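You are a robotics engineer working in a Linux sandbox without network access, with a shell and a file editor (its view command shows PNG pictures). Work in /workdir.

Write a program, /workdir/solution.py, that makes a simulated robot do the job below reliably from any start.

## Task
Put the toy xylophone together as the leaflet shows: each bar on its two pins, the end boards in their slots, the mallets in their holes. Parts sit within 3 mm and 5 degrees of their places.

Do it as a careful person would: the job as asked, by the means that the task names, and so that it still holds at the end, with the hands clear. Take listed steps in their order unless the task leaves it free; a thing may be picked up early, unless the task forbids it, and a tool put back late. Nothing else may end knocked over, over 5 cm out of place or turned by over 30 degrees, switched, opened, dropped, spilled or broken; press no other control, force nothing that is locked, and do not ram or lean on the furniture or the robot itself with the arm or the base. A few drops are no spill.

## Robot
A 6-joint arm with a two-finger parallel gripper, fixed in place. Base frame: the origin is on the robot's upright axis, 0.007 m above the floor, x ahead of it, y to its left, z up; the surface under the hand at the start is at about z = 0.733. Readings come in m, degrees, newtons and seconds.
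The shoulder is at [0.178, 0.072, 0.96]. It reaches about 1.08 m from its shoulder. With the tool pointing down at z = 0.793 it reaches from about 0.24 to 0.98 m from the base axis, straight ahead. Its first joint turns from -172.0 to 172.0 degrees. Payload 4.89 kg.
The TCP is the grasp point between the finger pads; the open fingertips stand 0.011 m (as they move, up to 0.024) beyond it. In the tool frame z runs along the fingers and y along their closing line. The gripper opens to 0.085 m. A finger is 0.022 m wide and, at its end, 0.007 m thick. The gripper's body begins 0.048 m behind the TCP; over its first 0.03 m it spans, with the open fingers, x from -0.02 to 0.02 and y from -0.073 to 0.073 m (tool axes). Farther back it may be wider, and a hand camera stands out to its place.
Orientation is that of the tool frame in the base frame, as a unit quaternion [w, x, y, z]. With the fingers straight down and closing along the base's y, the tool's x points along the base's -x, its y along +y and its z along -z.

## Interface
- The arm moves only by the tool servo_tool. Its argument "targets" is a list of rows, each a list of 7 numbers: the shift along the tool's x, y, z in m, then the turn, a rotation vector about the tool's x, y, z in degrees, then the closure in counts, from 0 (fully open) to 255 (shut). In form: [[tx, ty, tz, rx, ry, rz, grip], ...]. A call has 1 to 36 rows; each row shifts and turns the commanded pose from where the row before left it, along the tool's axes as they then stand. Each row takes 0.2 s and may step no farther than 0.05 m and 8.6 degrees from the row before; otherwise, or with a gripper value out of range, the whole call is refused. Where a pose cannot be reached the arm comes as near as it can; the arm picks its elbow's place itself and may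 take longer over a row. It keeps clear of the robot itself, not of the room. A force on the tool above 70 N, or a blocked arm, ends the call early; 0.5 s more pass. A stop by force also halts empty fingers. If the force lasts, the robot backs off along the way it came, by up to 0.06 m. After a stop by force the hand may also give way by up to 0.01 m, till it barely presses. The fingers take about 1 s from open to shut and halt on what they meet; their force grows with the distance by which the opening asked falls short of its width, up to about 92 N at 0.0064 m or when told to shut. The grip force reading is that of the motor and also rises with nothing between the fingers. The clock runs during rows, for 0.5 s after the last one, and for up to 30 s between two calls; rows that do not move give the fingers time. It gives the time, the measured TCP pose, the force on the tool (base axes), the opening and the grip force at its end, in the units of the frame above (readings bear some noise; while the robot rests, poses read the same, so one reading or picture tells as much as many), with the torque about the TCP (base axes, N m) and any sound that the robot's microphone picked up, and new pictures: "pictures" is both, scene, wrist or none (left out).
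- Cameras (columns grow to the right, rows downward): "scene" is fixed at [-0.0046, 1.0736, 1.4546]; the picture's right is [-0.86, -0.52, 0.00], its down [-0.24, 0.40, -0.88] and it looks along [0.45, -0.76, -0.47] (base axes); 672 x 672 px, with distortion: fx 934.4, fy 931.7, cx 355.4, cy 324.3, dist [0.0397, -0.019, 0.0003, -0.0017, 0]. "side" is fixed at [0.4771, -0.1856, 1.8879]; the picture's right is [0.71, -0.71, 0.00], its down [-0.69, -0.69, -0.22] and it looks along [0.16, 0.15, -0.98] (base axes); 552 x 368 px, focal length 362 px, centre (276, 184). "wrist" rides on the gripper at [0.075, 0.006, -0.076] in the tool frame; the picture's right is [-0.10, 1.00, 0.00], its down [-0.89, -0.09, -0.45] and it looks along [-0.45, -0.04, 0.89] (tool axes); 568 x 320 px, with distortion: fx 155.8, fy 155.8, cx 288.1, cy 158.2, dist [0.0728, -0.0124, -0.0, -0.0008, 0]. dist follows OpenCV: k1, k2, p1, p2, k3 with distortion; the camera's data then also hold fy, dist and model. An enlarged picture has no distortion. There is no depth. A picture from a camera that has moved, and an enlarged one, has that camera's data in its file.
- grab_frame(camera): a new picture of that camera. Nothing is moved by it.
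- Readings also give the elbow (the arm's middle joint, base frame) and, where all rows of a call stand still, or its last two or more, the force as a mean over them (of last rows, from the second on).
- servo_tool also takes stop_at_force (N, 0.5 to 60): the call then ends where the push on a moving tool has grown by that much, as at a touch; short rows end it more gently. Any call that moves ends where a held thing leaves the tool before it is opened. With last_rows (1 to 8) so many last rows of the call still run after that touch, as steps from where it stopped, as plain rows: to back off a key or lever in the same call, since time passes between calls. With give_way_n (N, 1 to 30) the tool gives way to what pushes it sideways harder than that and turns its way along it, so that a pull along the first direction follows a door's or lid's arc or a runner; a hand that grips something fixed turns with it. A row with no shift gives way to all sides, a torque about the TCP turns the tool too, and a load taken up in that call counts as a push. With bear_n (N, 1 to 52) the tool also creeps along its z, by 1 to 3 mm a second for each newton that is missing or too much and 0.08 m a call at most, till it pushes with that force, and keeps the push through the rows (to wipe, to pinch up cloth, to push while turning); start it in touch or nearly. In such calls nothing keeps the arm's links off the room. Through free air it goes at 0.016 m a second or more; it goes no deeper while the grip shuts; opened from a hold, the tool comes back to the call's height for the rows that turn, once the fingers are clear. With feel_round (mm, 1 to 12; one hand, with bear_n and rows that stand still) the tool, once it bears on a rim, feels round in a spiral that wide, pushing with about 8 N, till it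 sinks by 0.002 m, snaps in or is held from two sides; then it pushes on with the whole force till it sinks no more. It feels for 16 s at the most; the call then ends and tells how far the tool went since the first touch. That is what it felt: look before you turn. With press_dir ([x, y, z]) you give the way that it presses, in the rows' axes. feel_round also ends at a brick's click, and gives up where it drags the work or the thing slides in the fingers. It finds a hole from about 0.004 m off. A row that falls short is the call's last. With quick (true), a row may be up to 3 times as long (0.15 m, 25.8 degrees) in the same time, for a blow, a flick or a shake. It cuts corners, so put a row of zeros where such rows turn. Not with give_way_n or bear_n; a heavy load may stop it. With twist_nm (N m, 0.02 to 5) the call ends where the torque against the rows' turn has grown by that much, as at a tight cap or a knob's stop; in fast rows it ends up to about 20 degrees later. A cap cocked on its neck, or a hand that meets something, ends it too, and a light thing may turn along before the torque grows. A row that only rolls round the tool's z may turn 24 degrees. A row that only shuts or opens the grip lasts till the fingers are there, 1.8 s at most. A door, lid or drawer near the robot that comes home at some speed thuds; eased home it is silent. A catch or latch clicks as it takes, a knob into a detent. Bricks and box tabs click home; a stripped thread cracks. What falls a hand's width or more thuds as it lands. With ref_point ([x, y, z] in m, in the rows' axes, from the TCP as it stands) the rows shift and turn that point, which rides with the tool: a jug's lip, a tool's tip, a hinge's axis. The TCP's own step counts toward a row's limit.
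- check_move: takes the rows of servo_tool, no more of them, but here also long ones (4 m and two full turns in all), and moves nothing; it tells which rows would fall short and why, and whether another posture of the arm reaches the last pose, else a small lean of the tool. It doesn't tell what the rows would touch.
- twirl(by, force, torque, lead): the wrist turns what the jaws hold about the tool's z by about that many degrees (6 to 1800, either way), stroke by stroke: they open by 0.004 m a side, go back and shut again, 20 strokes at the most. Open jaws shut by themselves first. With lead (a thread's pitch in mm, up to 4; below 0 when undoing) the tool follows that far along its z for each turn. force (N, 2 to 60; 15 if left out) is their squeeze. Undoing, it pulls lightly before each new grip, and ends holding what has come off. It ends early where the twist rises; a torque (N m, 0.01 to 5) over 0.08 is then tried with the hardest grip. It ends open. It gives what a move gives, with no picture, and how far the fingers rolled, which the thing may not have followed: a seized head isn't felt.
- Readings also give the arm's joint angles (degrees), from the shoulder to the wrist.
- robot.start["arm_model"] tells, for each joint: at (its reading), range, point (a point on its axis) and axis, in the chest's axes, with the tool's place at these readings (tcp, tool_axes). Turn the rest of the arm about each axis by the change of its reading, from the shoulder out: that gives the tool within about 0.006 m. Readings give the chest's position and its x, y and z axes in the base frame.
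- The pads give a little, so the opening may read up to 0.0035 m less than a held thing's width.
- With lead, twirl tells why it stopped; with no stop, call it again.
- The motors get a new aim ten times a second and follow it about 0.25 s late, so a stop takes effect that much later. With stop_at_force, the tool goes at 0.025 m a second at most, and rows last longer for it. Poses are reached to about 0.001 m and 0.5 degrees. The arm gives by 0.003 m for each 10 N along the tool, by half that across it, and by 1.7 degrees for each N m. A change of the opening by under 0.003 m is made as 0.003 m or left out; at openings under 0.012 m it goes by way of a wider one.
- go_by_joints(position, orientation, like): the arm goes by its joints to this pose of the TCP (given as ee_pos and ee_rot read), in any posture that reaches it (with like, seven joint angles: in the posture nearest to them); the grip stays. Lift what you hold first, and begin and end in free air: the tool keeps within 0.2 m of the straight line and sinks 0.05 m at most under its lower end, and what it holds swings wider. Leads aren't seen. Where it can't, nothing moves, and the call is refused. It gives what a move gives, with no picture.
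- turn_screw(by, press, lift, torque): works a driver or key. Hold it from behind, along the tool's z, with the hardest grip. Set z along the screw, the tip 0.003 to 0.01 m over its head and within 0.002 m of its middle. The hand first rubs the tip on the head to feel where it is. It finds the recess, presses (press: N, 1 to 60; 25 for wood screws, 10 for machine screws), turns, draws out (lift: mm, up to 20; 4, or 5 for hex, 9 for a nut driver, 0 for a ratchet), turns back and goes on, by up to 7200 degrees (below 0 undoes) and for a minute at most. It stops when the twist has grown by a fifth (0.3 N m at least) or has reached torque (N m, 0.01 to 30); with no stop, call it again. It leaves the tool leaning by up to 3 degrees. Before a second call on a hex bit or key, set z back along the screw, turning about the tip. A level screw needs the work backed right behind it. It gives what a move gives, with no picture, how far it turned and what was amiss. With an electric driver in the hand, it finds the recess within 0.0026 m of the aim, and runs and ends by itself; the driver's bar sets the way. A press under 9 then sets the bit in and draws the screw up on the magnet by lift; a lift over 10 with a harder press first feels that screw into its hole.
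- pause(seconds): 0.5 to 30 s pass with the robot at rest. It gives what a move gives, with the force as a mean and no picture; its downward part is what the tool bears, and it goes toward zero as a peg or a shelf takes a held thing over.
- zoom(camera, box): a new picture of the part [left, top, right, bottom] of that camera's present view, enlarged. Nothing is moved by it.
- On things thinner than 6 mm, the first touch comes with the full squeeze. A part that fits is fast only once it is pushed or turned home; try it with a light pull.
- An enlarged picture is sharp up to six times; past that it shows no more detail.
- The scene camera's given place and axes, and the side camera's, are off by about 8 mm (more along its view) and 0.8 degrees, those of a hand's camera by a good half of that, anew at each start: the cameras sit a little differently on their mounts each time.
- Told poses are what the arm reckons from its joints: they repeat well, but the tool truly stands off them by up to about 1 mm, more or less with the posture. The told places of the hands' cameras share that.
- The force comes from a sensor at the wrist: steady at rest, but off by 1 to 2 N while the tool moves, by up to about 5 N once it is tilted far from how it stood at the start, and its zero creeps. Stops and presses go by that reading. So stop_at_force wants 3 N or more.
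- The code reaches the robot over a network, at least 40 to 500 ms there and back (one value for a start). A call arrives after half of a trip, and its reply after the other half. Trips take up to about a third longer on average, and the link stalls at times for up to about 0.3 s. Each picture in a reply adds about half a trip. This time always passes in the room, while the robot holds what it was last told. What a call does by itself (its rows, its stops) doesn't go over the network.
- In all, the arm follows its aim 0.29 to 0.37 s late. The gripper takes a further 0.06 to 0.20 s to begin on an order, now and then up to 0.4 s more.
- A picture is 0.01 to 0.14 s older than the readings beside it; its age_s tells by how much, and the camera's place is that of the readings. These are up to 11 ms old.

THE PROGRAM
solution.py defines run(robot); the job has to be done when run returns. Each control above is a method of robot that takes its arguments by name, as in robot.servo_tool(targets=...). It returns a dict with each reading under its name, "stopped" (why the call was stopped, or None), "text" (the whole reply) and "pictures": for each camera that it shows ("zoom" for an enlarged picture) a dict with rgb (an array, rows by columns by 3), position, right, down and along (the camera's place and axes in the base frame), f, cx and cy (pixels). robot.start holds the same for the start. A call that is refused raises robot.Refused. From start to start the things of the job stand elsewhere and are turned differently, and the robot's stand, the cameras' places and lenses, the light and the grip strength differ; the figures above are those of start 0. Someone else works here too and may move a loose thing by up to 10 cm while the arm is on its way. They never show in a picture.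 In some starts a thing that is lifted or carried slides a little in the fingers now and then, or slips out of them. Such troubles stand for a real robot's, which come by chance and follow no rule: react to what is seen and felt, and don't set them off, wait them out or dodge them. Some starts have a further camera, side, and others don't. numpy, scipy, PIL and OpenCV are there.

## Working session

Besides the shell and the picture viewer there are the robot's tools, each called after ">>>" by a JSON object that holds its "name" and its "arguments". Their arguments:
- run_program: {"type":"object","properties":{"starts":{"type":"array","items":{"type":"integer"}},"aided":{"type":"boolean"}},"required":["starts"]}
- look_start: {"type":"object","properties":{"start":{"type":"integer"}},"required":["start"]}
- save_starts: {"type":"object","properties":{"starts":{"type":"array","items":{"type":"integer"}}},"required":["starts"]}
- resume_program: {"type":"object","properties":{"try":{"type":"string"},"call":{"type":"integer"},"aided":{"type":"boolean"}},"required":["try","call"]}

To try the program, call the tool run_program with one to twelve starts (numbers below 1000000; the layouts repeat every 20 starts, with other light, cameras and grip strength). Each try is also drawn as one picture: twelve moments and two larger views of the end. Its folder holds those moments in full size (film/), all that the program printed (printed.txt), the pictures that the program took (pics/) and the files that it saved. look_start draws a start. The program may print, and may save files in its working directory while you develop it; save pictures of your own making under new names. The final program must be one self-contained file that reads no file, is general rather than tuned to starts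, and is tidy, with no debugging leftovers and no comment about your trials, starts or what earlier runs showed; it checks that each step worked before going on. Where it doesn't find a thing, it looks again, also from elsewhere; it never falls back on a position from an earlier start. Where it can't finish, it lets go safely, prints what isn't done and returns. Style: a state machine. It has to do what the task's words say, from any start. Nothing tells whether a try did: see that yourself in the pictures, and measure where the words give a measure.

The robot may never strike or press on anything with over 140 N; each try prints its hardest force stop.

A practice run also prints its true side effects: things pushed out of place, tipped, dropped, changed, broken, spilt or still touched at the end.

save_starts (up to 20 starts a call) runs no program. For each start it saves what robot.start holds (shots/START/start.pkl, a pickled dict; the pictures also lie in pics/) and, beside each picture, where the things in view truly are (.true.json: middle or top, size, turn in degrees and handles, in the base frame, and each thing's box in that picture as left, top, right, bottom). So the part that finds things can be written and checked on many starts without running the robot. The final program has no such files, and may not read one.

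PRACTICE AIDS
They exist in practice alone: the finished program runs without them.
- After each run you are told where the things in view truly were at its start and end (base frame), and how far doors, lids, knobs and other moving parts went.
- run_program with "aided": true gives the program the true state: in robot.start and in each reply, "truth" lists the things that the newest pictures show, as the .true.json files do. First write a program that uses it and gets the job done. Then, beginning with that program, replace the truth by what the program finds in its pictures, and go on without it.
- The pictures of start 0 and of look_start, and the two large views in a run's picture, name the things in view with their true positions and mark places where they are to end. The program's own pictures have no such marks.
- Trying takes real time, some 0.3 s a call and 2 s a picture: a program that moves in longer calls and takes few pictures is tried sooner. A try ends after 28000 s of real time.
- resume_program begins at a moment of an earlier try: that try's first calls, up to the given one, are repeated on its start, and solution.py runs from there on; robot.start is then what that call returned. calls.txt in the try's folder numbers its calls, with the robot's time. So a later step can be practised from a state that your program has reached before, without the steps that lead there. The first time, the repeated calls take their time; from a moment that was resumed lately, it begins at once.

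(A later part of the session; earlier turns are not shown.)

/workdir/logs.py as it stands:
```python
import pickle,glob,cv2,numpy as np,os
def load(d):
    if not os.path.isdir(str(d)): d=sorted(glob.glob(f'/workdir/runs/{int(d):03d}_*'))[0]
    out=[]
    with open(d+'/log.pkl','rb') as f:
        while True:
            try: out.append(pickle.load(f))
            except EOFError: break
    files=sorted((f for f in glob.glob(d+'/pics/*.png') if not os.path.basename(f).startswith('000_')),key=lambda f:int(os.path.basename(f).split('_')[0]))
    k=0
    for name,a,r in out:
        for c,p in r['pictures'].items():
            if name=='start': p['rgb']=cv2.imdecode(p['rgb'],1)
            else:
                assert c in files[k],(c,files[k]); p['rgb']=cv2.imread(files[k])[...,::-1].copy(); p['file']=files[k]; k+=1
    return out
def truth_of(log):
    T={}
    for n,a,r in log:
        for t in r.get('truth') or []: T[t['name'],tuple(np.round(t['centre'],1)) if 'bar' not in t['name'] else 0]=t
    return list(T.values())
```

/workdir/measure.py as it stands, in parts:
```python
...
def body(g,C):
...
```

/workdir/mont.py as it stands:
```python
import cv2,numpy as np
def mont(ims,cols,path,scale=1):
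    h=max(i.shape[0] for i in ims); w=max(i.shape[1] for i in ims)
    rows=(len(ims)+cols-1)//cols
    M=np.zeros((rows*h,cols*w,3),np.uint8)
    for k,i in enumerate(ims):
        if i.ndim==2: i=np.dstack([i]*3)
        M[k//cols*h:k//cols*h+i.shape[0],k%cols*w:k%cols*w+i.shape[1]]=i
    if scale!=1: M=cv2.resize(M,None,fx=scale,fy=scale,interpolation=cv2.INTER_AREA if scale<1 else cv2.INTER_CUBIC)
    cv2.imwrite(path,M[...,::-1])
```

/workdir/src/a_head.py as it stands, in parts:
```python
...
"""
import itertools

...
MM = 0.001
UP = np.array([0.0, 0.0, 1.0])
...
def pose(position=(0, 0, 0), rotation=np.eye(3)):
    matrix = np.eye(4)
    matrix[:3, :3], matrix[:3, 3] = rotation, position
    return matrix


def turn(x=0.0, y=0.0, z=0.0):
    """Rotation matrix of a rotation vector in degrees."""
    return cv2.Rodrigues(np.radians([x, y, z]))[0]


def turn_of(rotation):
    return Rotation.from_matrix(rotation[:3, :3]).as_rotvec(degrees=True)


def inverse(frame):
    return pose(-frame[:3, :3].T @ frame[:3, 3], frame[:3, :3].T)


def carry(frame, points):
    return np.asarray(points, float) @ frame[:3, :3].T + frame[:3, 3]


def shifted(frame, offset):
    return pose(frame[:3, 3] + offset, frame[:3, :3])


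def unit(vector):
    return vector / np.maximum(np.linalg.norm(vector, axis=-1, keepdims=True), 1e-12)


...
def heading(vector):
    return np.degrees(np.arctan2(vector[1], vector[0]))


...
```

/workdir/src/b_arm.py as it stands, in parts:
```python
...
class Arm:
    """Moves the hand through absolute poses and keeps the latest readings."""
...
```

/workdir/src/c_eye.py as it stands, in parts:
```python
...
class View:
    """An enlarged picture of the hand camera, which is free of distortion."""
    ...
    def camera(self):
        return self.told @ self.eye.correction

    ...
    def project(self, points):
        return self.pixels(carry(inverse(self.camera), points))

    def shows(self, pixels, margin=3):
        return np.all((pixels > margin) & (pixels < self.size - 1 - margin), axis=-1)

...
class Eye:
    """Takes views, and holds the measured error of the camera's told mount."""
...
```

```bash
cd /workdir; cat > data.py <<'E'
import glob,types,numpy as np,cv2,sys
from logs import *
from mont import mont
def module(parts=None):
    parts=parts or sorted(glob.glob('/workdir/src/[a-z]_*.py'))
    src=''.join(open(p).read() for p in parts)
    open('/tmp/sol.py','w').write(src)
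    m=types.ModuleType('sol'); sys.modules['sol']=m; exec(compile(src,'/tmp/sol.py','exec'),m.__dict__); return m
RUNS=sorted(glob.glob('/workdir/runs/00[67]_*'),key=lambda d:int(d.split('start')[1])%20)
class Fake:
    def __init__(s,L): s.start=L[0][2]; s.L=L
    def grab_frame(s,**k): return s.L[1][2]
def case(S,i):
    L=load(RUNS[i]); arm=S.Arm(Fake(L)); eye=S.Eye(arm)
    return eye,[S.View(eye,r['pictures']['zoom']) for n,a,r in L if n=='zoom'],truth_of(L)
E
cat > t1.py <<'E'
from data import *
S=module()
ims=[]
for i in range(20):
    eye,V,T=case(S,i)
    z=[t for t in T if 'body' in t['name']][0]['foot_top_z'][0]+0.012
    X,Y=np.meshgrid(np.arange(1.15,0.3,-0.003),np.arange(0.72,-0.72,-0.003),indexing='ij')
    P=np.dstack([X,Y,X*0+z]); best=np.full(X.shape,9.); out=np.zeros(X.shape+(3,),np.uint8)
    for v in V[:16]:
        uv=v.project(P).astype(np.float32); d=np.linalg.norm(P[...,:2]-v.camera[:2,3]-[0.05,0],axis=2); m=v.shows(uv)&(d<best)
        out[m]=cv2.remap(cv2.GaussianBlur(v.rgb,(0,0),1),uv[...,0],uv[...,1],1)[m]; best[m]=d[m]
    ims.append(out)
mont(ims,4,'v/a.png')
E
python3 t1.py
```

```text
(no output)
```

View /workdir/v/a.png

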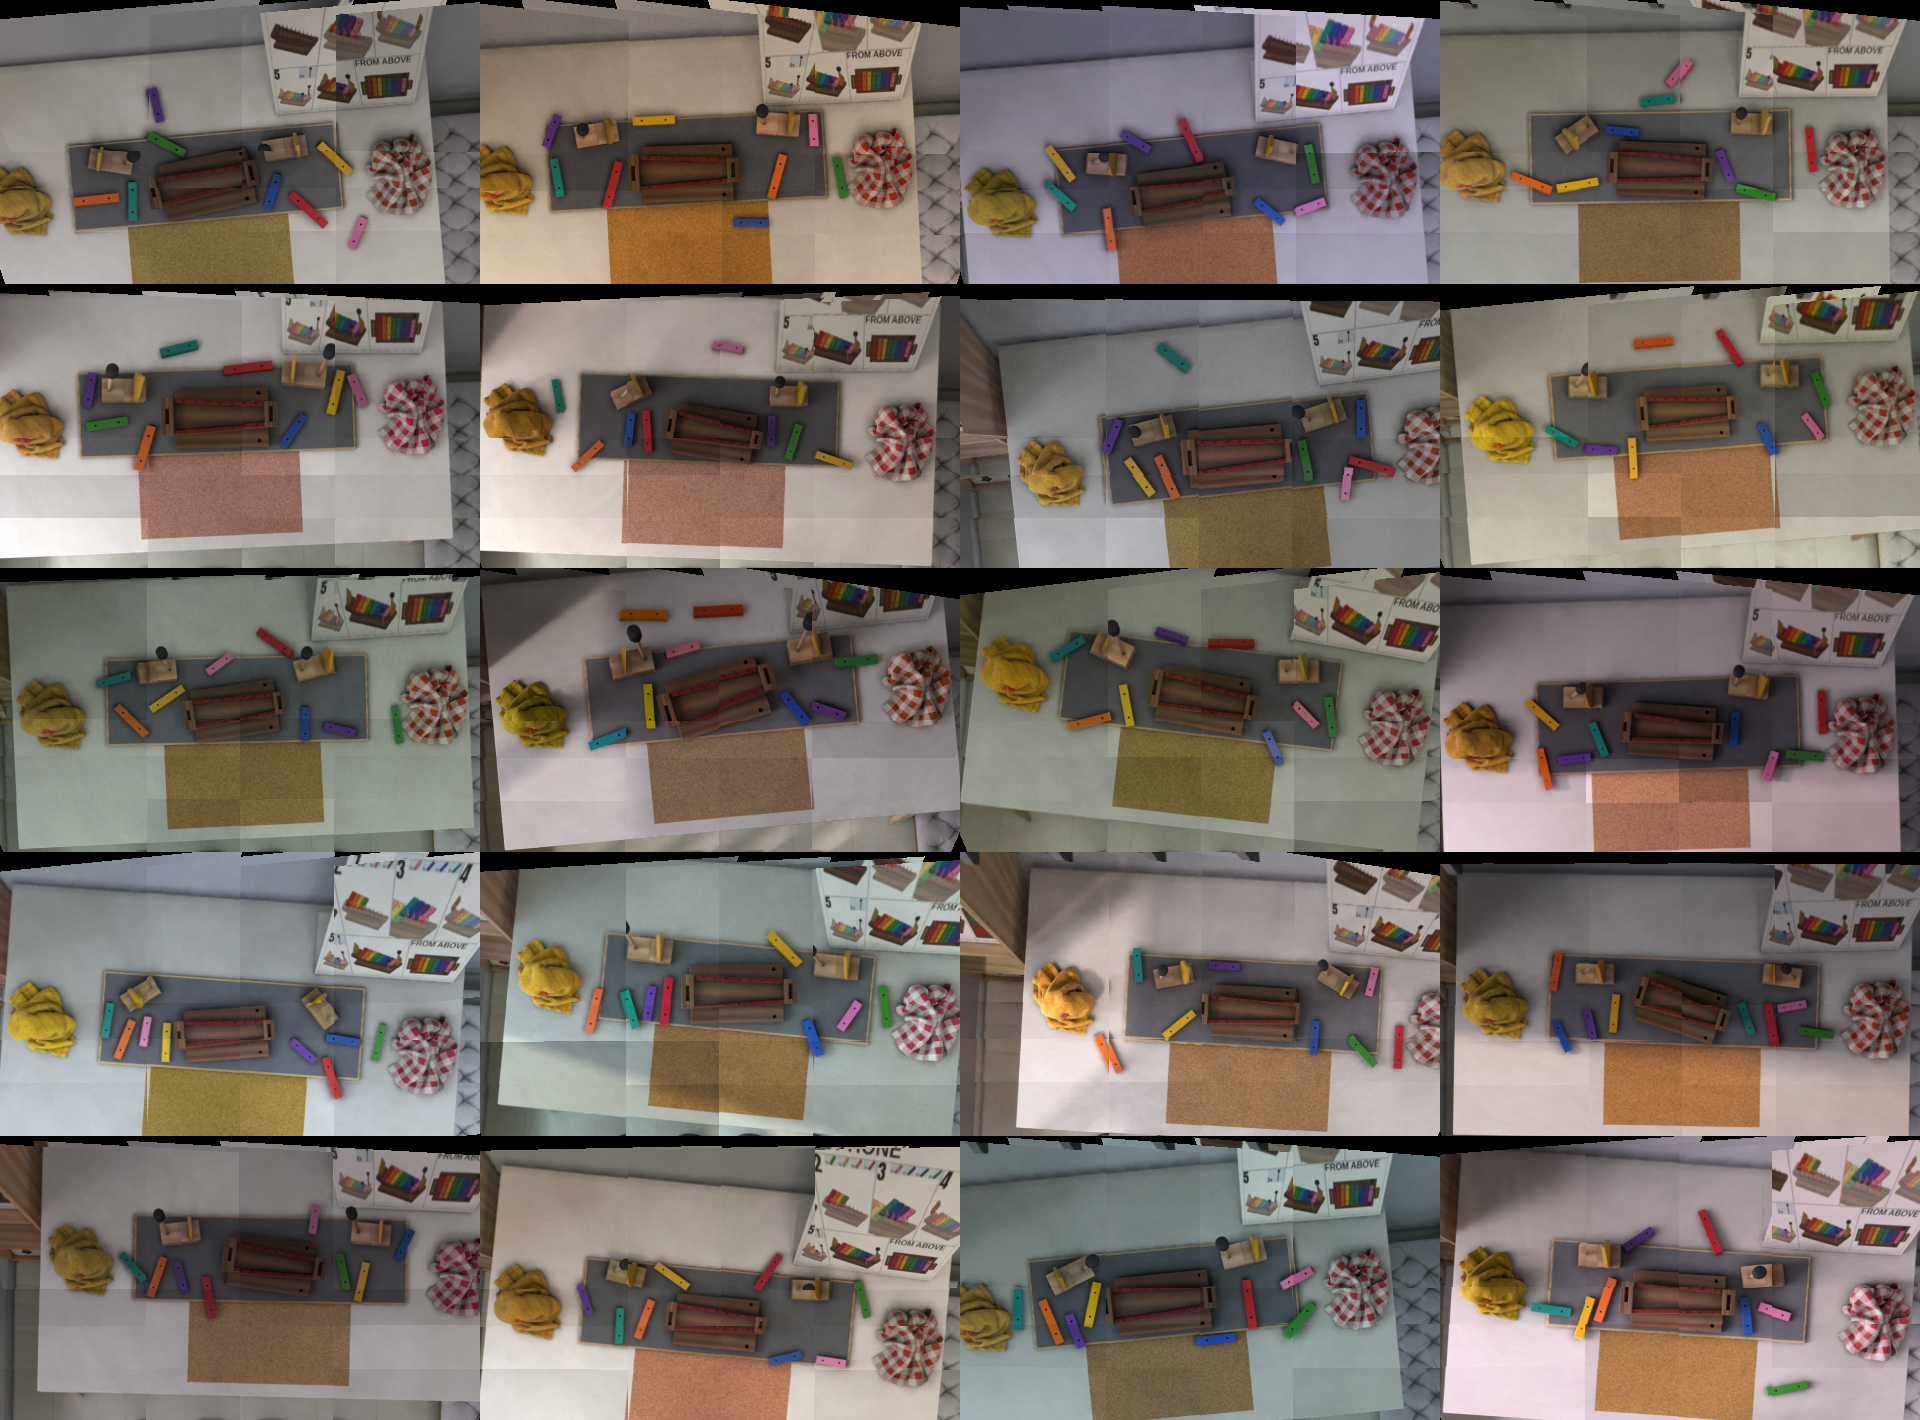

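```bash
cd /workdir
cat > src/d_shapes.py <<'E'

# ------------------------------------------------------------------ shapes, in millimetres
# An edge sample is a row: point (3), tangent (3), kind.

CREASE, OUTLINE, HOLE = 0, 1, 2
PLATE_TOP, FELT_TOP, END_TOP, PIN_TOP = 24.0, 63.5, 69.8, 86.0
SLOT_X, SOCKET_X, SOCKET_Y, SOCKET_DEPTH = 143.2, 105.1, 66.0, 20.0
BOARD_PROFILE = np.array([(17, 0), (18, 1), (18, 20), (28.7, 20), (35.3, 33), (33.1, 46.8),
                          (30.3, 55.2), (22.3, 64.2), (13.3, 74.8), (0, 97.6)])


def bar_length(index):
    return 135.0 - 6 * index


def line(start, end, kind=OUTLINE, gap=4.0):
    start, end = np.array(start, float), np.array(end, float)
    count = max(int(np.linalg.norm(end - start) / gap), 1)
    shares = (np.arange(count)[:, None] + 0.7) / (count + 0.4)
    return np.hstack([start + shares * (end - start), np.tile([*unit(end - start), kind], (count, 1))])


def ring(x, y, z, radius, count, kind=OUTLINE):
    angles = np.arange(count) * 2 * np.pi / count
    cos, sin, zero = np.cos(angles), np.sin(angles), np.zeros(count)
    return np.column_stack([x + radius * cos, y + radius * sin, zero + z, -sin, cos, zero, zero + kind])


def rectangle(x, z, half_x, half_y, kind=OUTLINE, gap=4.0):
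    corners = [(x + i * half_x, j * half_y, z) for i, j in ((-1, -1), (1, -1), (1, 1), (-1, 1))]
    return np.vstack([line(corners[i - 1], corners[i], kind, gap) for i in range(4)])


def rod(eye, x, y, radius, bottom, top, gap=4.0):
    """The two sides of an upright cylinder as seen from the eye."""
    side = radius * unit(np.array([y - eye[1], eye[0] - x, 0.0]))
    return np.vstack([line(sign * side + (x, y, bottom), sign * side + (x, y, top), gap=gap)
                      for sign in (-1, 1)])


def hidden(points, eye, boxes):
    """Which points lie behind any of the boxes, each given by two corners."""
    way = (eye - points)[:, None] + 1e-9
    first = (boxes[:, 0] + 0.6 - points[:, None]) / way
    second = (boxes[:, 1] - 0.6 - points[:, None]) / way
    enter = np.maximum(np.minimum(first, second).max(2), 0)
    return (enter < np.minimum(np.maximum(first, second).min(2), 1)).any(1)


def block(x, y, half_x, half_y, bottom, top):
    return [(x - half_x, y - half_y, bottom), (x + half_x, y + half_y, top)]


class Prism:
    """Edges of an anticlockwise profile in x and z, drawn out along y."""

    def __init__(self, profile, half, gap):
        corners = np.insert(np.array(profile, float), 1, 0, axis=1)
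        ways = unit(np.roll(corners, -1, 0) - corners)
        across = np.array([0.0, 1.0, 0.0])
        walls = np.cross(across, ways)
        edges, faces = [], []
        for i, (start, end) in enumerate(zip(corners, np.roll(corners, -1, 0))):
            pieces = [(start + half * s, end + half * s, s) for s in (across, -across)]
            if np.cross(ways[i], ways[i - 1])[1] > 0:
                pieces.append((start - half * across, start + half * across, walls[i - 1]))
            for a, b, other in pieces:
                edges.append(line(a, b, gap=gap if other[1] else gap / 2))
                faces += [(walls[i], other)] * len(edges[-1])
        self.edges, self.faces = np.vstack(edges), np.array(faces)

    def seen_from(self, eye):
        facing = (np.einsum("nfk,nk->nf", self.faces, eye - self.edges[:, :3]) > 0).sum(1)
        edges = self.edges.copy()
        edges[facing == 2, 6] = CREASE
        return edges[facing > 0]


class Thing:
    """Something of known shape, with its pose and its size in metres per model millimetre."""

    boxes = np.zeros((0, 2, 3))

    def __init__(self, frame, size):
        self.frame = frame
        self.size = np.ones(3) * size
        self.support = 0.0

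    def at(self, frame):
        twin = copy.copy(self)
        twin.frame = frame
        return twin

    def place(self, points):
        return carry(self.frame, np.asarray(points, float) * self.size)

    def local(self, points):
        return carry(inverse(self.frame), points) / self.size

    @property
    def corners(self):
        bounds = np.column_stack([self.boxes[:, 0].min(0), self.boxes[:, 1].max(0)])
        return self.place(list(itertools.product(*bounds)))

    @property
    def middle(self):
        return self.corners.mean(0)

    def surface(self):
        """Points on the tops and the sides of its boxes."""
        points = []
        for low, high in self.boxes:
            axes = [np.linspace(a, b, int((b - a) / 6) + 2) for a, b in zip(low, high)]
            grid = np.stack(np.meshgrid(*axes), -1).reshape(-1, 3)
            points.append(grid[(grid[:, :2] == low[:2]).any(1) | (grid == high).any(1)])
        return self.place(np.vstack(points))

    def edges(self, eye):
        raise NotImplementedError


class Body(Thing):
    pins = [((i - 3.5) * 30, side * 0.28 * bar_length(i)) for i in range(8) for side in (-1, 1)]
    boxes = np.array(
        [block(0, 0, 130, 80, 0, PLATE_TOP)]
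        + [block(x, 0, 43, 40 - 0.056 * x, PLATE_TOP, FELT_TOP) for x in (-86, 0, 86)]
        + [block(x, 0, 15, half, 46, END_TOP) for x, half in ((-SLOT_X, 45.6), (SLOT_X, 29.8))]
        + [block(x, y, 2, 2, FELT_TOP, PIN_TOP) for x, y in pins])
    level_edges = np.vstack(
        [rectangle(0, PLATE_TOP, 130, 80, gap=7)]
        + [rectangle(x, END_TOP, 14.9, half) for x, half in ((-SLOT_X, 45.6), (SLOT_X, 29.8))]
        + [rectangle(x, END_TOP, 4.6, 18.75, HOLE, 3) for x in (-SLOT_X, SLOT_X)]
        + [ring(SOCKET_X, y, PLATE_TOP, 5.45, 16, HOLE) for y in (-SOCKET_Y, SOCKET_Y)]
        + [line((-120, side * 38.6 + edge, FELT_TOP), (120, side * 25.2 + edge, FELT_TOP), gap=7)
           for side in (-1, 1) for edge in (-4.9, 4.9)])

    def edges(self, eye):
        pins = [rod(eye, x, y, 1.9, FELT_TOP, PIN_TOP - 4, 6) for x, y in self.pins]
        return np.vstack([self.level_edges] + pins)


class Mat(Thing):
    boxes = np.array([block(0, 0, 417, 132, -10.7, 0)])
    level_edges = rectangle(0, 0, 417, 132, gap=8)

    def edges(self, eye):
        return self.level_edges


class Holder(Thing):
    """The block in which an end board and a mallet are supplied."""

    boxes = np.array([block(0, 0, 60, 30, 0, 25)])
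    level_edges = rectangle(0, 25, 60, 30)

    def edges(self, eye):
        return self.level_edges


class Part(Thing):
    """A thing that is to be put on the body."""

    name = ""
    colour = None


class Bar(Part):
    def __init__(self, frame, size, index):
        super().__init__(frame, size)
        self.index = index
        half = bar_length(index) / 2
        self.boxes = np.array([block(0, 0, half, 12, -6, 6)])
        self.prism = Prism([(-half, -5.8), (half, -5.8), (half, 6), (-half, 6)], 12, 4)
        self.holes = np.vstack([ring(x * 0.56 * half, 0, 6, 2.65, 14, HOLE) for x in (-1, 1)])
        self.paint = [(x * half, y, 6) for x in (-0.8, -0.3, 0, 0.3, 0.8) for y in (-5, 5)]

    def edges(self, eye):
        return np.vstack([self.prism.seen_from(eye)] + [self.holes] * int(unit(eye)[2] > 0.3))


class Board(Part):
    name = "end board"
    prism = Prism(np.vstack([BOARD_PROFILE, BOARD_PROFILE[-2::-1] * (-1, 1)]), 4, 3)
    boxes = np.array([block(0, 0, half, 4, bottom, top) for half, bottom, top in (
        (18, 0, 69), (29, 20, 56), (33, 29, 46), (24, 20, 62), (11, 20, 78), (6, 20, 87), (1, 20, 97))])
    paint = [(x, 0, z) for x in (-15, 0, 15) for z in (35, 45, 55)]

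    def edges(self, eye):
        return self.prism.seen_from(eye)


class Mallet(Part):
    name = "mallet"
    boxes = np.array([block(0, 0, 4, 4, 0, 117), block(0, 0, 9.3, 9.3, 116.5, 132),
                      block(0, 0, 12.2, 5, 116.5, 132), block(0, 0, 5, 12.2, 116.5, 132)])
    paint = [(0, 0, z) for z in range(30, 100, 10)]

    def edges(self, eye):
        rims = []
        for z, radius, outward in ((131.5, 12.6, 1), (117, 12.6, -1), (0.5, 4.6, -1)):
            rim = ring(0, 0, z, radius, 28)
            far_side = outward * (eye[2] - z) > 0
            rims.append(rim[(rim[:, :2] @ eye[:2] < radius ** 2) == far_side])
        return np.vstack([rod(eye, 0, 0, 5, 1, 116), rod(eye, 0, 0, 13, 118, 130)] + rims)

E
cat > src/e_fit.py <<'E'

# ------------------------------------------------------------------ fitting shapes to views

def sample(image, pixels):
    pixels = np.asarray(pixels, np.float32)
    flat = pixels.reshape(len(pixels), -1, 2)
    values = cv2.remap(image, flat, None, cv2.INTER_LINEAR, borderMode=cv2.BORDER_REPLICATE)
    return values.reshape(*pixels.shape[:-1], -1)


def visible_edges(thing, view, others):
    eye = view.camera[:3, 3]
    edges = thing.edges(thing.local(eye))
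    edges = edges[view.shows(view.project(thing.place(edges[:, :3])))]
    for other in (thing, *others):
        edges = edges[~hidden(other.local(thing.place(edges[:, :3])), other.local(eye), other.boxes)]
    return edges


def match(thing, edges, view, reach):
    """Looks across each edge sample for the picture's edge, about this many metres far.

    Gives the offsets in pixels, the edges' strengths, the reach in pixels, and how the
    offsets change as the samples move in the camera's frame.
    """
    to_camera = inverse(view.camera)
    local = carry(to_camera, thing.place(edges[:, :3]))
    pixels = view.pixels(local)
    along = unit(view.pixels(carry(to_camera, thing.place(edges[:, :3] + 0.1 * edges[:, 3:6]))) - pixels)
    across = along[:, ::-1] * (-1, 1)
    gain = view.focal / np.maximum(local[:, 2], 0.01)
    spread = np.clip(reach * gain, 1.0, 40.0)
    steps = np.arange(-int(2 * spread.max()) - 4, int(2 * spread.max()) + 5)
    grid = (pixels[:, None, None] + steps[:, None, None] * across[:, None, None]
            + np.array([[-1.3], [0], [1.3]]) * along[:, None, None])
    profile = sample(view.lab, grid).mean(2)
    slope = (profile[:, 2:] - profile[:, :-2]) / 2
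    strength = np.linalg.norm(slope, axis=2) * ((edges[:, 6:] != HOLE) | (slope[..., 0] > 0))
    left, peak, right = strength[:, :-2], strength[:, 1:-1], strength[:, 2:]
    offsets = steps[2:-2] + np.clip(0.5 * (left - right) / np.minimum(left - 2 * peak + right, -1e-6), -1, 1)
    peak = np.maximum(peak - 0.5, 0) * ((peak >= left) & (peak > right))
    best = (np.sqrt(peak) * np.exp(-0.5 * (offsets / spread[:, None]) ** 2)).argmax(1)
    rows = np.arange(len(edges))
    depthwise = -(across * local[:, :2]).sum(1) * gain / view.focal
    return (offsets[rows, best], peak[rows, best] * view.shows(pixels), spread,
            np.column_stack([across, depthwise]) * gain[:, None], local)


def fit(thing, views, reaches, others=(), shift=20, tilt=0, yaw=20, stretch=0, scale=0, mount=False):
    """A copy of the thing, moved so that its edges lie on those of the views.

    The search narrows through the reaches (mm). The other arguments say how far it may shift
    (mm) and turn (degrees) about its own axes, stretch along them and scale (shares). With
    mount, the camera's place on the hand is corrected too. The copy's support is the share
    of its edges that were found.
    """
    thing = thing.at(thing.frame)
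    ones = np.ones(3)
    leeway = np.concatenate([ones * shift * MM, np.radians([*(ones[:2] * tilt), yaw]), ones * stretch,
                             [scale], ones * mount * 2 * MM, ones * mount * np.radians(0.25)])
    total, seen = np.zeros(len(leeway)), []
    for number, reach in enumerate(np.repeat(reaches, 2)):
        if number % 4 == 0:
            seen = [(view, visible_edges(thing, view, others)) for view in views]
            seen = [(view, edges) for view, edges in seen if len(edges) >= 12]
        normal, pull = np.eye(len(leeway)), -total
        for view, edges in seen:
            offsets, strength, spread, slope, local = match(thing, edges, view, reach * MM)
            own = slope @ view.camera[:3, :3].T @ thing.frame[:3, :3]
            arms = edges[:, :3] * thing.size
            jacobian = leeway * np.column_stack([own, np.cross(arms, own), arms * own, (arms * own).sum(1),
                                                 -slope, -np.cross(local, slope)])
            weights = np.minimum(strength / 2, 1) / (1 + (2 * offsets / spread) ** 2) / spread
            normal = normal + jacobian.T @ (jacobian * weights[:, None])
            pull = pull + jacobian.T @ (weights * offsets)
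        step = np.linalg.solve(normal, pull)
        total += step
        step = step * leeway
        thing.frame = thing.frame @ pose(step[:3], turn(*np.degrees(step[3:6])))
        thing.size = thing.size * (1 + step[6:9] + step[9])
        if mount:
            eye = views[0].eye
            eye.correction = eye.correction @ pose(step[10:13], turn(*np.degrees(step[13:])))
    thing.support = support(thing, views, others)
    return thing


def support(thing, views, others=(), kinds=(OUTLINE, HOLE)):
    """The share of the thing's edges that the views show where they belong."""
    found = []
    for view in views:
        edges = visible_edges(thing, view, others)
        edges = edges[np.isin(edges[:, 6], kinds)]
        if len(edges):
            offsets, strength, spread, _, _ = match(thing, edges, view, 0.6 * MM)
            found += list((np.abs(offsets) < spread) * np.minimum(strength, 1))
    return float(np.sum(found) / max(len(found), 12))


class Plan:
    """Top views of an area, in which level outlines are searched for."""

    CELL = 2.5 * MM

    def __init__(self, views, low, high):
        self.views = views
        self.low = np.array(low[:2], float)
        self.cells = tuple(int(n) for n in (np.array(high[:2]) - self.low) / self.CELL)
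        self.maps = {}

    def top_view(self, view, height):
        """The view's colours laid onto a level plane, and where it has any."""
        to_camera = inverse(view.camera)
        lens = np.array([[view.focal, 0, view.centre[0]], [0, view.focal, view.centre[1]], [0, 0, 1]])
        warp = lens @ np.column_stack([to_camera[:3, :2] * self.CELL, carry(to_camera, [*self.low, height])])
        flags = cv2.INTER_LINEAR | cv2.WARP_INVERSE_MAP
        inside = cv2.warpPerspective(np.ones(view.lab.shape[:2], np.uint8), warp, self.cells, flags=flags)
        return cv2.warpPerspective(view.lab, warp, self.cells, flags=flags), cv2.erode(inside, np.ones((5, 5)))

    def edge_map(self, height):
        """Edges on which the views agree at this height, as vectors of twice their angle."""
        level = round(height / (4 * MM))
        if level not in self.maps:
            total, count = 0.0, 0.5
            for view in self.views:
                image, inside = self.top_view(view, level * 4 * MM)
                dx, dy = (cv2.Sobel(image, -1, i, 1 - i, scale=0.125) for i in (1, 0))
                xx, yy, xy = (np.einsum("ijk,ijk->ij", a, b) for a, b in ((dx, dx), (dy, dy), (dx, dy)))
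                total = total + np.dstack([yy - xx, -2 * xy]) * (inside / (xx + yy + 6))[..., None]
                count = count + inside[..., None].astype(np.float32)
            self.maps[level] = total / count
        return self.maps[level]

    def sweep(self, thing, yaws, count):
        """The places where the thing's outline fits best, when it is slid and turned level."""
        middle = thing.middle
        edges = thing.edges(thing.local(middle + 10 * UP))
        points, ways = thing.place(edges[:, :3]), edges[:, 3:6] @ thing.frame[:3, :3].T
        level = (np.abs(ways[:, 2]) < 0.3) & (edges[:, 6] != CREASE)
        points, ways = points[level], ways[level]
        pad = int(np.linalg.norm(points - middle, axis=1).max() / self.CELL) + 2
        heights, layers = np.unique(np.round(points[:, 2] / (4 * MM)), return_inverse=True)
        angles = np.radians(np.arange(24) * 15)
        maps = [[np.pad(self.edge_map(height * 4 * MM) @ np.float32([np.cos(a), np.sin(a)]), pad)
                 for a in angles] for height in heights]
        columns, rows = self.cells
        best, best_yaw = np.zeros((2, rows, columns), np.float32)
        for yaw in yaws:
            cells = np.round((points - middle) @ turn(z=yaw).T / self.CELL).astype(int) + pad
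            bins = np.round((heading(ways.T) + yaw) / 7.5).astype(int) % 24
            score = np.zeros_like(best)
            for (column, row, _), layer, direction in zip(cells, layers, bins):
                score += maps[layer][direction][row:row + rows, column:column + columns]
            best_yaw[score > best] = yaw
            best = np.maximum(best, score)
        peaks = np.argwhere((best == cv2.dilate(best, np.ones((11, 11)))) & (best > 0))
        found = []
        for row, column in sorted(peaks, key=lambda peak: -best[tuple(peak)])[:count]:
            spot = [*(self.low + self.CELL * np.array([column, row])), middle[2]]
            found.append(thing.at(pose(spot, turn(z=best_yaw[row, column])) @ shifted(thing.frame, -middle)))
            found[-1].support = best[row, column] / len(points)
        return found

E
sed -i 's/^import itertools/import copy\nimport itertools/' src/a_head.py
cat > t2.py <<'E'
from data import *
import time
S=module(); MM=1e-3
for i in range(20):
    eye,V,T=case(S,i); t0=time.time()
    tb=[t for t in T if 'body' in t['name']][0]; tm=[t for t in T if 'felt' in t['name']][0]
    plan=S.Plan(V[:16],(0.3,-0.5),(1.05,0.5))
    g=[]
    for z in (0.744,0.752,0.76):
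        for s in (0.94,1,1.06):
            g+=plan.sweep(S.Body(S.pose((0,0,z)),s*MM),range(0,360,3),2)
    g.sort(key=lambda t:-t.support); t1=time.time()
    b=g[0]; sc=[round(float(x.support),2) for x in g[:18:3]]
    vs=[v for v in V[:16] if v.shows(v.project(b.middle))]
    b=S.fit(b,vs,(6,4,3,2,1),scale=.1,mount=True); s1=b.support; t2=time.time()
    b=S.fit(b,vs+V[16:22],(8,6,4,3,2,1,0.6,0.6),scale=.1,mount=True)
    print(i,sc,len(vs),'%.2f %.2f'%(s1,b.support),np.round((b.frame[:3,3]-[*tb['centre'][:2],tb['foot_top_z'][0]])*1e3,1),'%.1f'%(S.heading(b.frame[:3,0])-tb['yaw']),'%.4f'%(b.size[0]*316/tb['size'][0]),np.round(eye.correction[:3,3]*1e3,1),np.round(S.turn_of(eye.correction),2),'t %.1f %.1f %.1f'%(t1-t0,t2-t1,time.time()-t2),np.round(np.array(tm['size'])/b.size[0]),tm['size'])
E
python3 t2.py
```

```text
0 [0.54, 0.36, 0.33, 0.28, 0.23, 0.19] 8 0.96 0.95 [ 0.5  0.  -0.5] 0.1 0.9998 [-1.  -2.4  5.1] [ 0.04  0.06 -0.19] t 11.3 0.2 0.5 [773. 248.  11.] [0.81, 0.26, 0.011]
1 [0.5, 0.4, 0.33, 0.3, 0.2, 0.18] 7 0.89 0.91 [ 0.5 -0.8  0. ] -0.3 0.9994 [ 0.3  1.7 -1.3] [0.01 0.08 0.26] t 11.4 0.1 0.5 [804. 254.  11.] [0.834, 0.264, 0.011]
2 [0.5, 0.37, 0.35, 0.31, 0.17, 0.16] 7 0.93 0.92 [-1.1 -0.6 -1.3] 0.1 0.9999 [-3.2 -3.3  4.1] [ 0.05  0.14 -0.37] t 10.7 0.1 0.5 [795. 258.  11.] [0.802, 0.26, 0.011]
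3 [0.45, 0.36, 0.32, 0.3, 0.18, 0.17] 7 0.92 0.93 [ 1. -1. -1.] -0.1 0.9999 [ 3.2  1.8 -5.6] [ 0.14  0.37 -0.04] t 11.4 0.2 0.5 [784. 275.  10.] [0.781, 0.274, 0.01]
4 [0.49, 0.33, 0.33, 0.29, 0.26, 0.21] 7 0.89 0.91 [ 0.5  0.5 -0.2] 0.3 1.0007 [-0.1  1.3 -2.9] [ 0.21 -0.1  -0.36] t 11.6 0.1 0.5 [773. 245.   9.] [0.827, 0.262, 0.01]
5 [0.5, 0.36, 0.34, 0.31, 0.29, 0.19] 6 0.92 0.91 [ 0.3 -0.1 -0.8] -0.4 0.9985 [-2.  -4.8 -3.5] [-0.01 -0.3  -0.39] t 12.0 0.1 0.5 [840. 286.  11.] [0.778, 0.265, 0.01]
6 [0.43, 0.34, 0.31, 0.26, 0.25, 0.2] 8 0.93 0.94 [-0.2 -0.1 -0.4] 0.1 0.9991 [ 2.1 -1.1 -6.2] [ 0.26 -0.45  0.87] t 11.9 0.2 0.5 [759. 251.   9.] [0.809, 0.267, 0.01]
7 [0.56, 0.45, 0.38, 0.34, 0.24, 0.22] 5 0.91 0.93 [-0.6  1.5 -0.1] 0.6 0.9990 [ 1.   3.6 -0.4] [ 0.09 -0.42  0.26] t 11.8 0.1 0.5 [860. 275.  12.] [0.821, 0.263, 0.011]
8 [0.46, 0.4, 0.34, 0.31, 0.18, 0.16] 6 0.60 0.93 [ 0.3 -0.1  0.5] 0.1 0.9979 [-1.   1.4 -2. ] [ 0.17 -0.01  0.13] t 12.1 0.2 0.6 [812. 275.  11.] [0.782, 0.265, 0.011]
9 [0.47, 0.31, 0.26, 0.25, 0.23, 0.18] 5 0.97 0.96 [ 0.   0.8 -0.4] -0.5 0.9987 [-1.7 -4.2  7.3] [-0.15 -0.02 -0.25] t 11.9 0.1 0.5 [745. 254.   9.] [0.805, 0.275, 0.01]
10 [0.48, 0.37, 0.29, 0.27, 0.19, 0.18] 5 0.93 0.93 [-1.  -0.7 -0.3] -0.2 1.0004 [-1.  -6.7  3. ] [-0.05 -0.6  -0.3 ] t 11.7 0.1 0.5 [809. 269.  11.] [0.827, 0.275, 0.011]
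11 [0.46, 0.37, 0.33, 0.31, 0.21, 0.21] 4 0.89 0.90 [ 0.5 -0.2 -0.6] -0.1 1.0006 [1.8 2.9 2.5] [ 0.29  0.04 -0.19] t 12.1 0.1 0.5 [810. 286.  11.] [0.787, 0.278, 0.011]
12 [0.61, 0.39, 0.36, 0.32, 0.21, 0.19] 6 0.95 0.94 [-0.4  0.5 -0.2] 0.0 1.0007 [-3.2 -3.3 -1.5] [ 0.11  0.15 -0.16] t 12.4 0.2 0.6 [825. 294.  11.] [0.784, 0.279, 0.01]
13 [0.5, 0.36, 0.31, 0.29, 0.27, 0.19] 7 0.93 0.93 [ 0.   0.4 -0.7] 0.0 1.0004 [ 1.4 -0.2 -4.9] [ 0.21  0.16 -0.35] t 11.9 0.1 0.5 [762. 252.  10.] [0.811, 0.268, 0.011]
14 [0.37, 0.32, 0.3, 0.23, 0.19, 0.18] 7 0.40 0.43 [2.3 1.6 1.8] -0.1 1.0178 [-3.3  3.3 -7.5] [-0.22  0.43 -0.21] t 11.5 0.1 0.5 [798. 268.  11.] [0.776, 0.261, 0.011]
15 [0.58, 0.38, 0.35, 0.32, 0.26, 0.18] 5 0.90 0.91 [-0.7  0.   0.5] -0.1 0.9977 [0.5 5.4 0.1] [-0.11 -0.23  0.17] t 11.5 0.1 0.5 [869. 279.  12.] [0.809, 0.26, 0.011]
16 [0.41, 0.35, 0.31, 0.28, 0.2, 0.17] 8 0.90 0.92 [-0.   0.1 -0.1] 0.0 0.9997 [ 1.3 -1.9 -4.9] [ 0.04 -0.32  0.18] t 11.9 0.2 0.5 [857. 275.  12.] [0.819, 0.263, 0.011]
17 [0.53, 0.38, 0.35, 0.31, 0.19, 0.17] 6 0.95 0.96 [-0.1 -0.1 -0.3] -0.3 1.0003 [-4.9  2.5  2.5] [ 0.03 -0.18 -0.49] t 11.6 0.1 0.5 [853. 274.  10.] [0.813, 0.261, 0.01]
18 [0.45, 0.36, 0.32, 0.28, 0.27, 0.2] 7 0.94 0.95 [ 0.7  0.4 -1. ] 0.5 0.9975 [-0.8  4.2 -1.2] [-0.39  0.01  0.2 ] t 12.0 0.1 0.5 [737. 250.   9.] [0.796, 0.27, 0.01]
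19 [0.58, 0.41, 0.33, 0.3, 0.29, 0.19] 4 0.92 0.92 [-0.1  0.  -0.8] 0.1 0.9971 [ 1.3 -2.3 10.1] [ 0.18 -0.25  0.52] t 11.8 0.1 0.4 [734. 247.  10.] [0.776, 0.261, 0.011]
```

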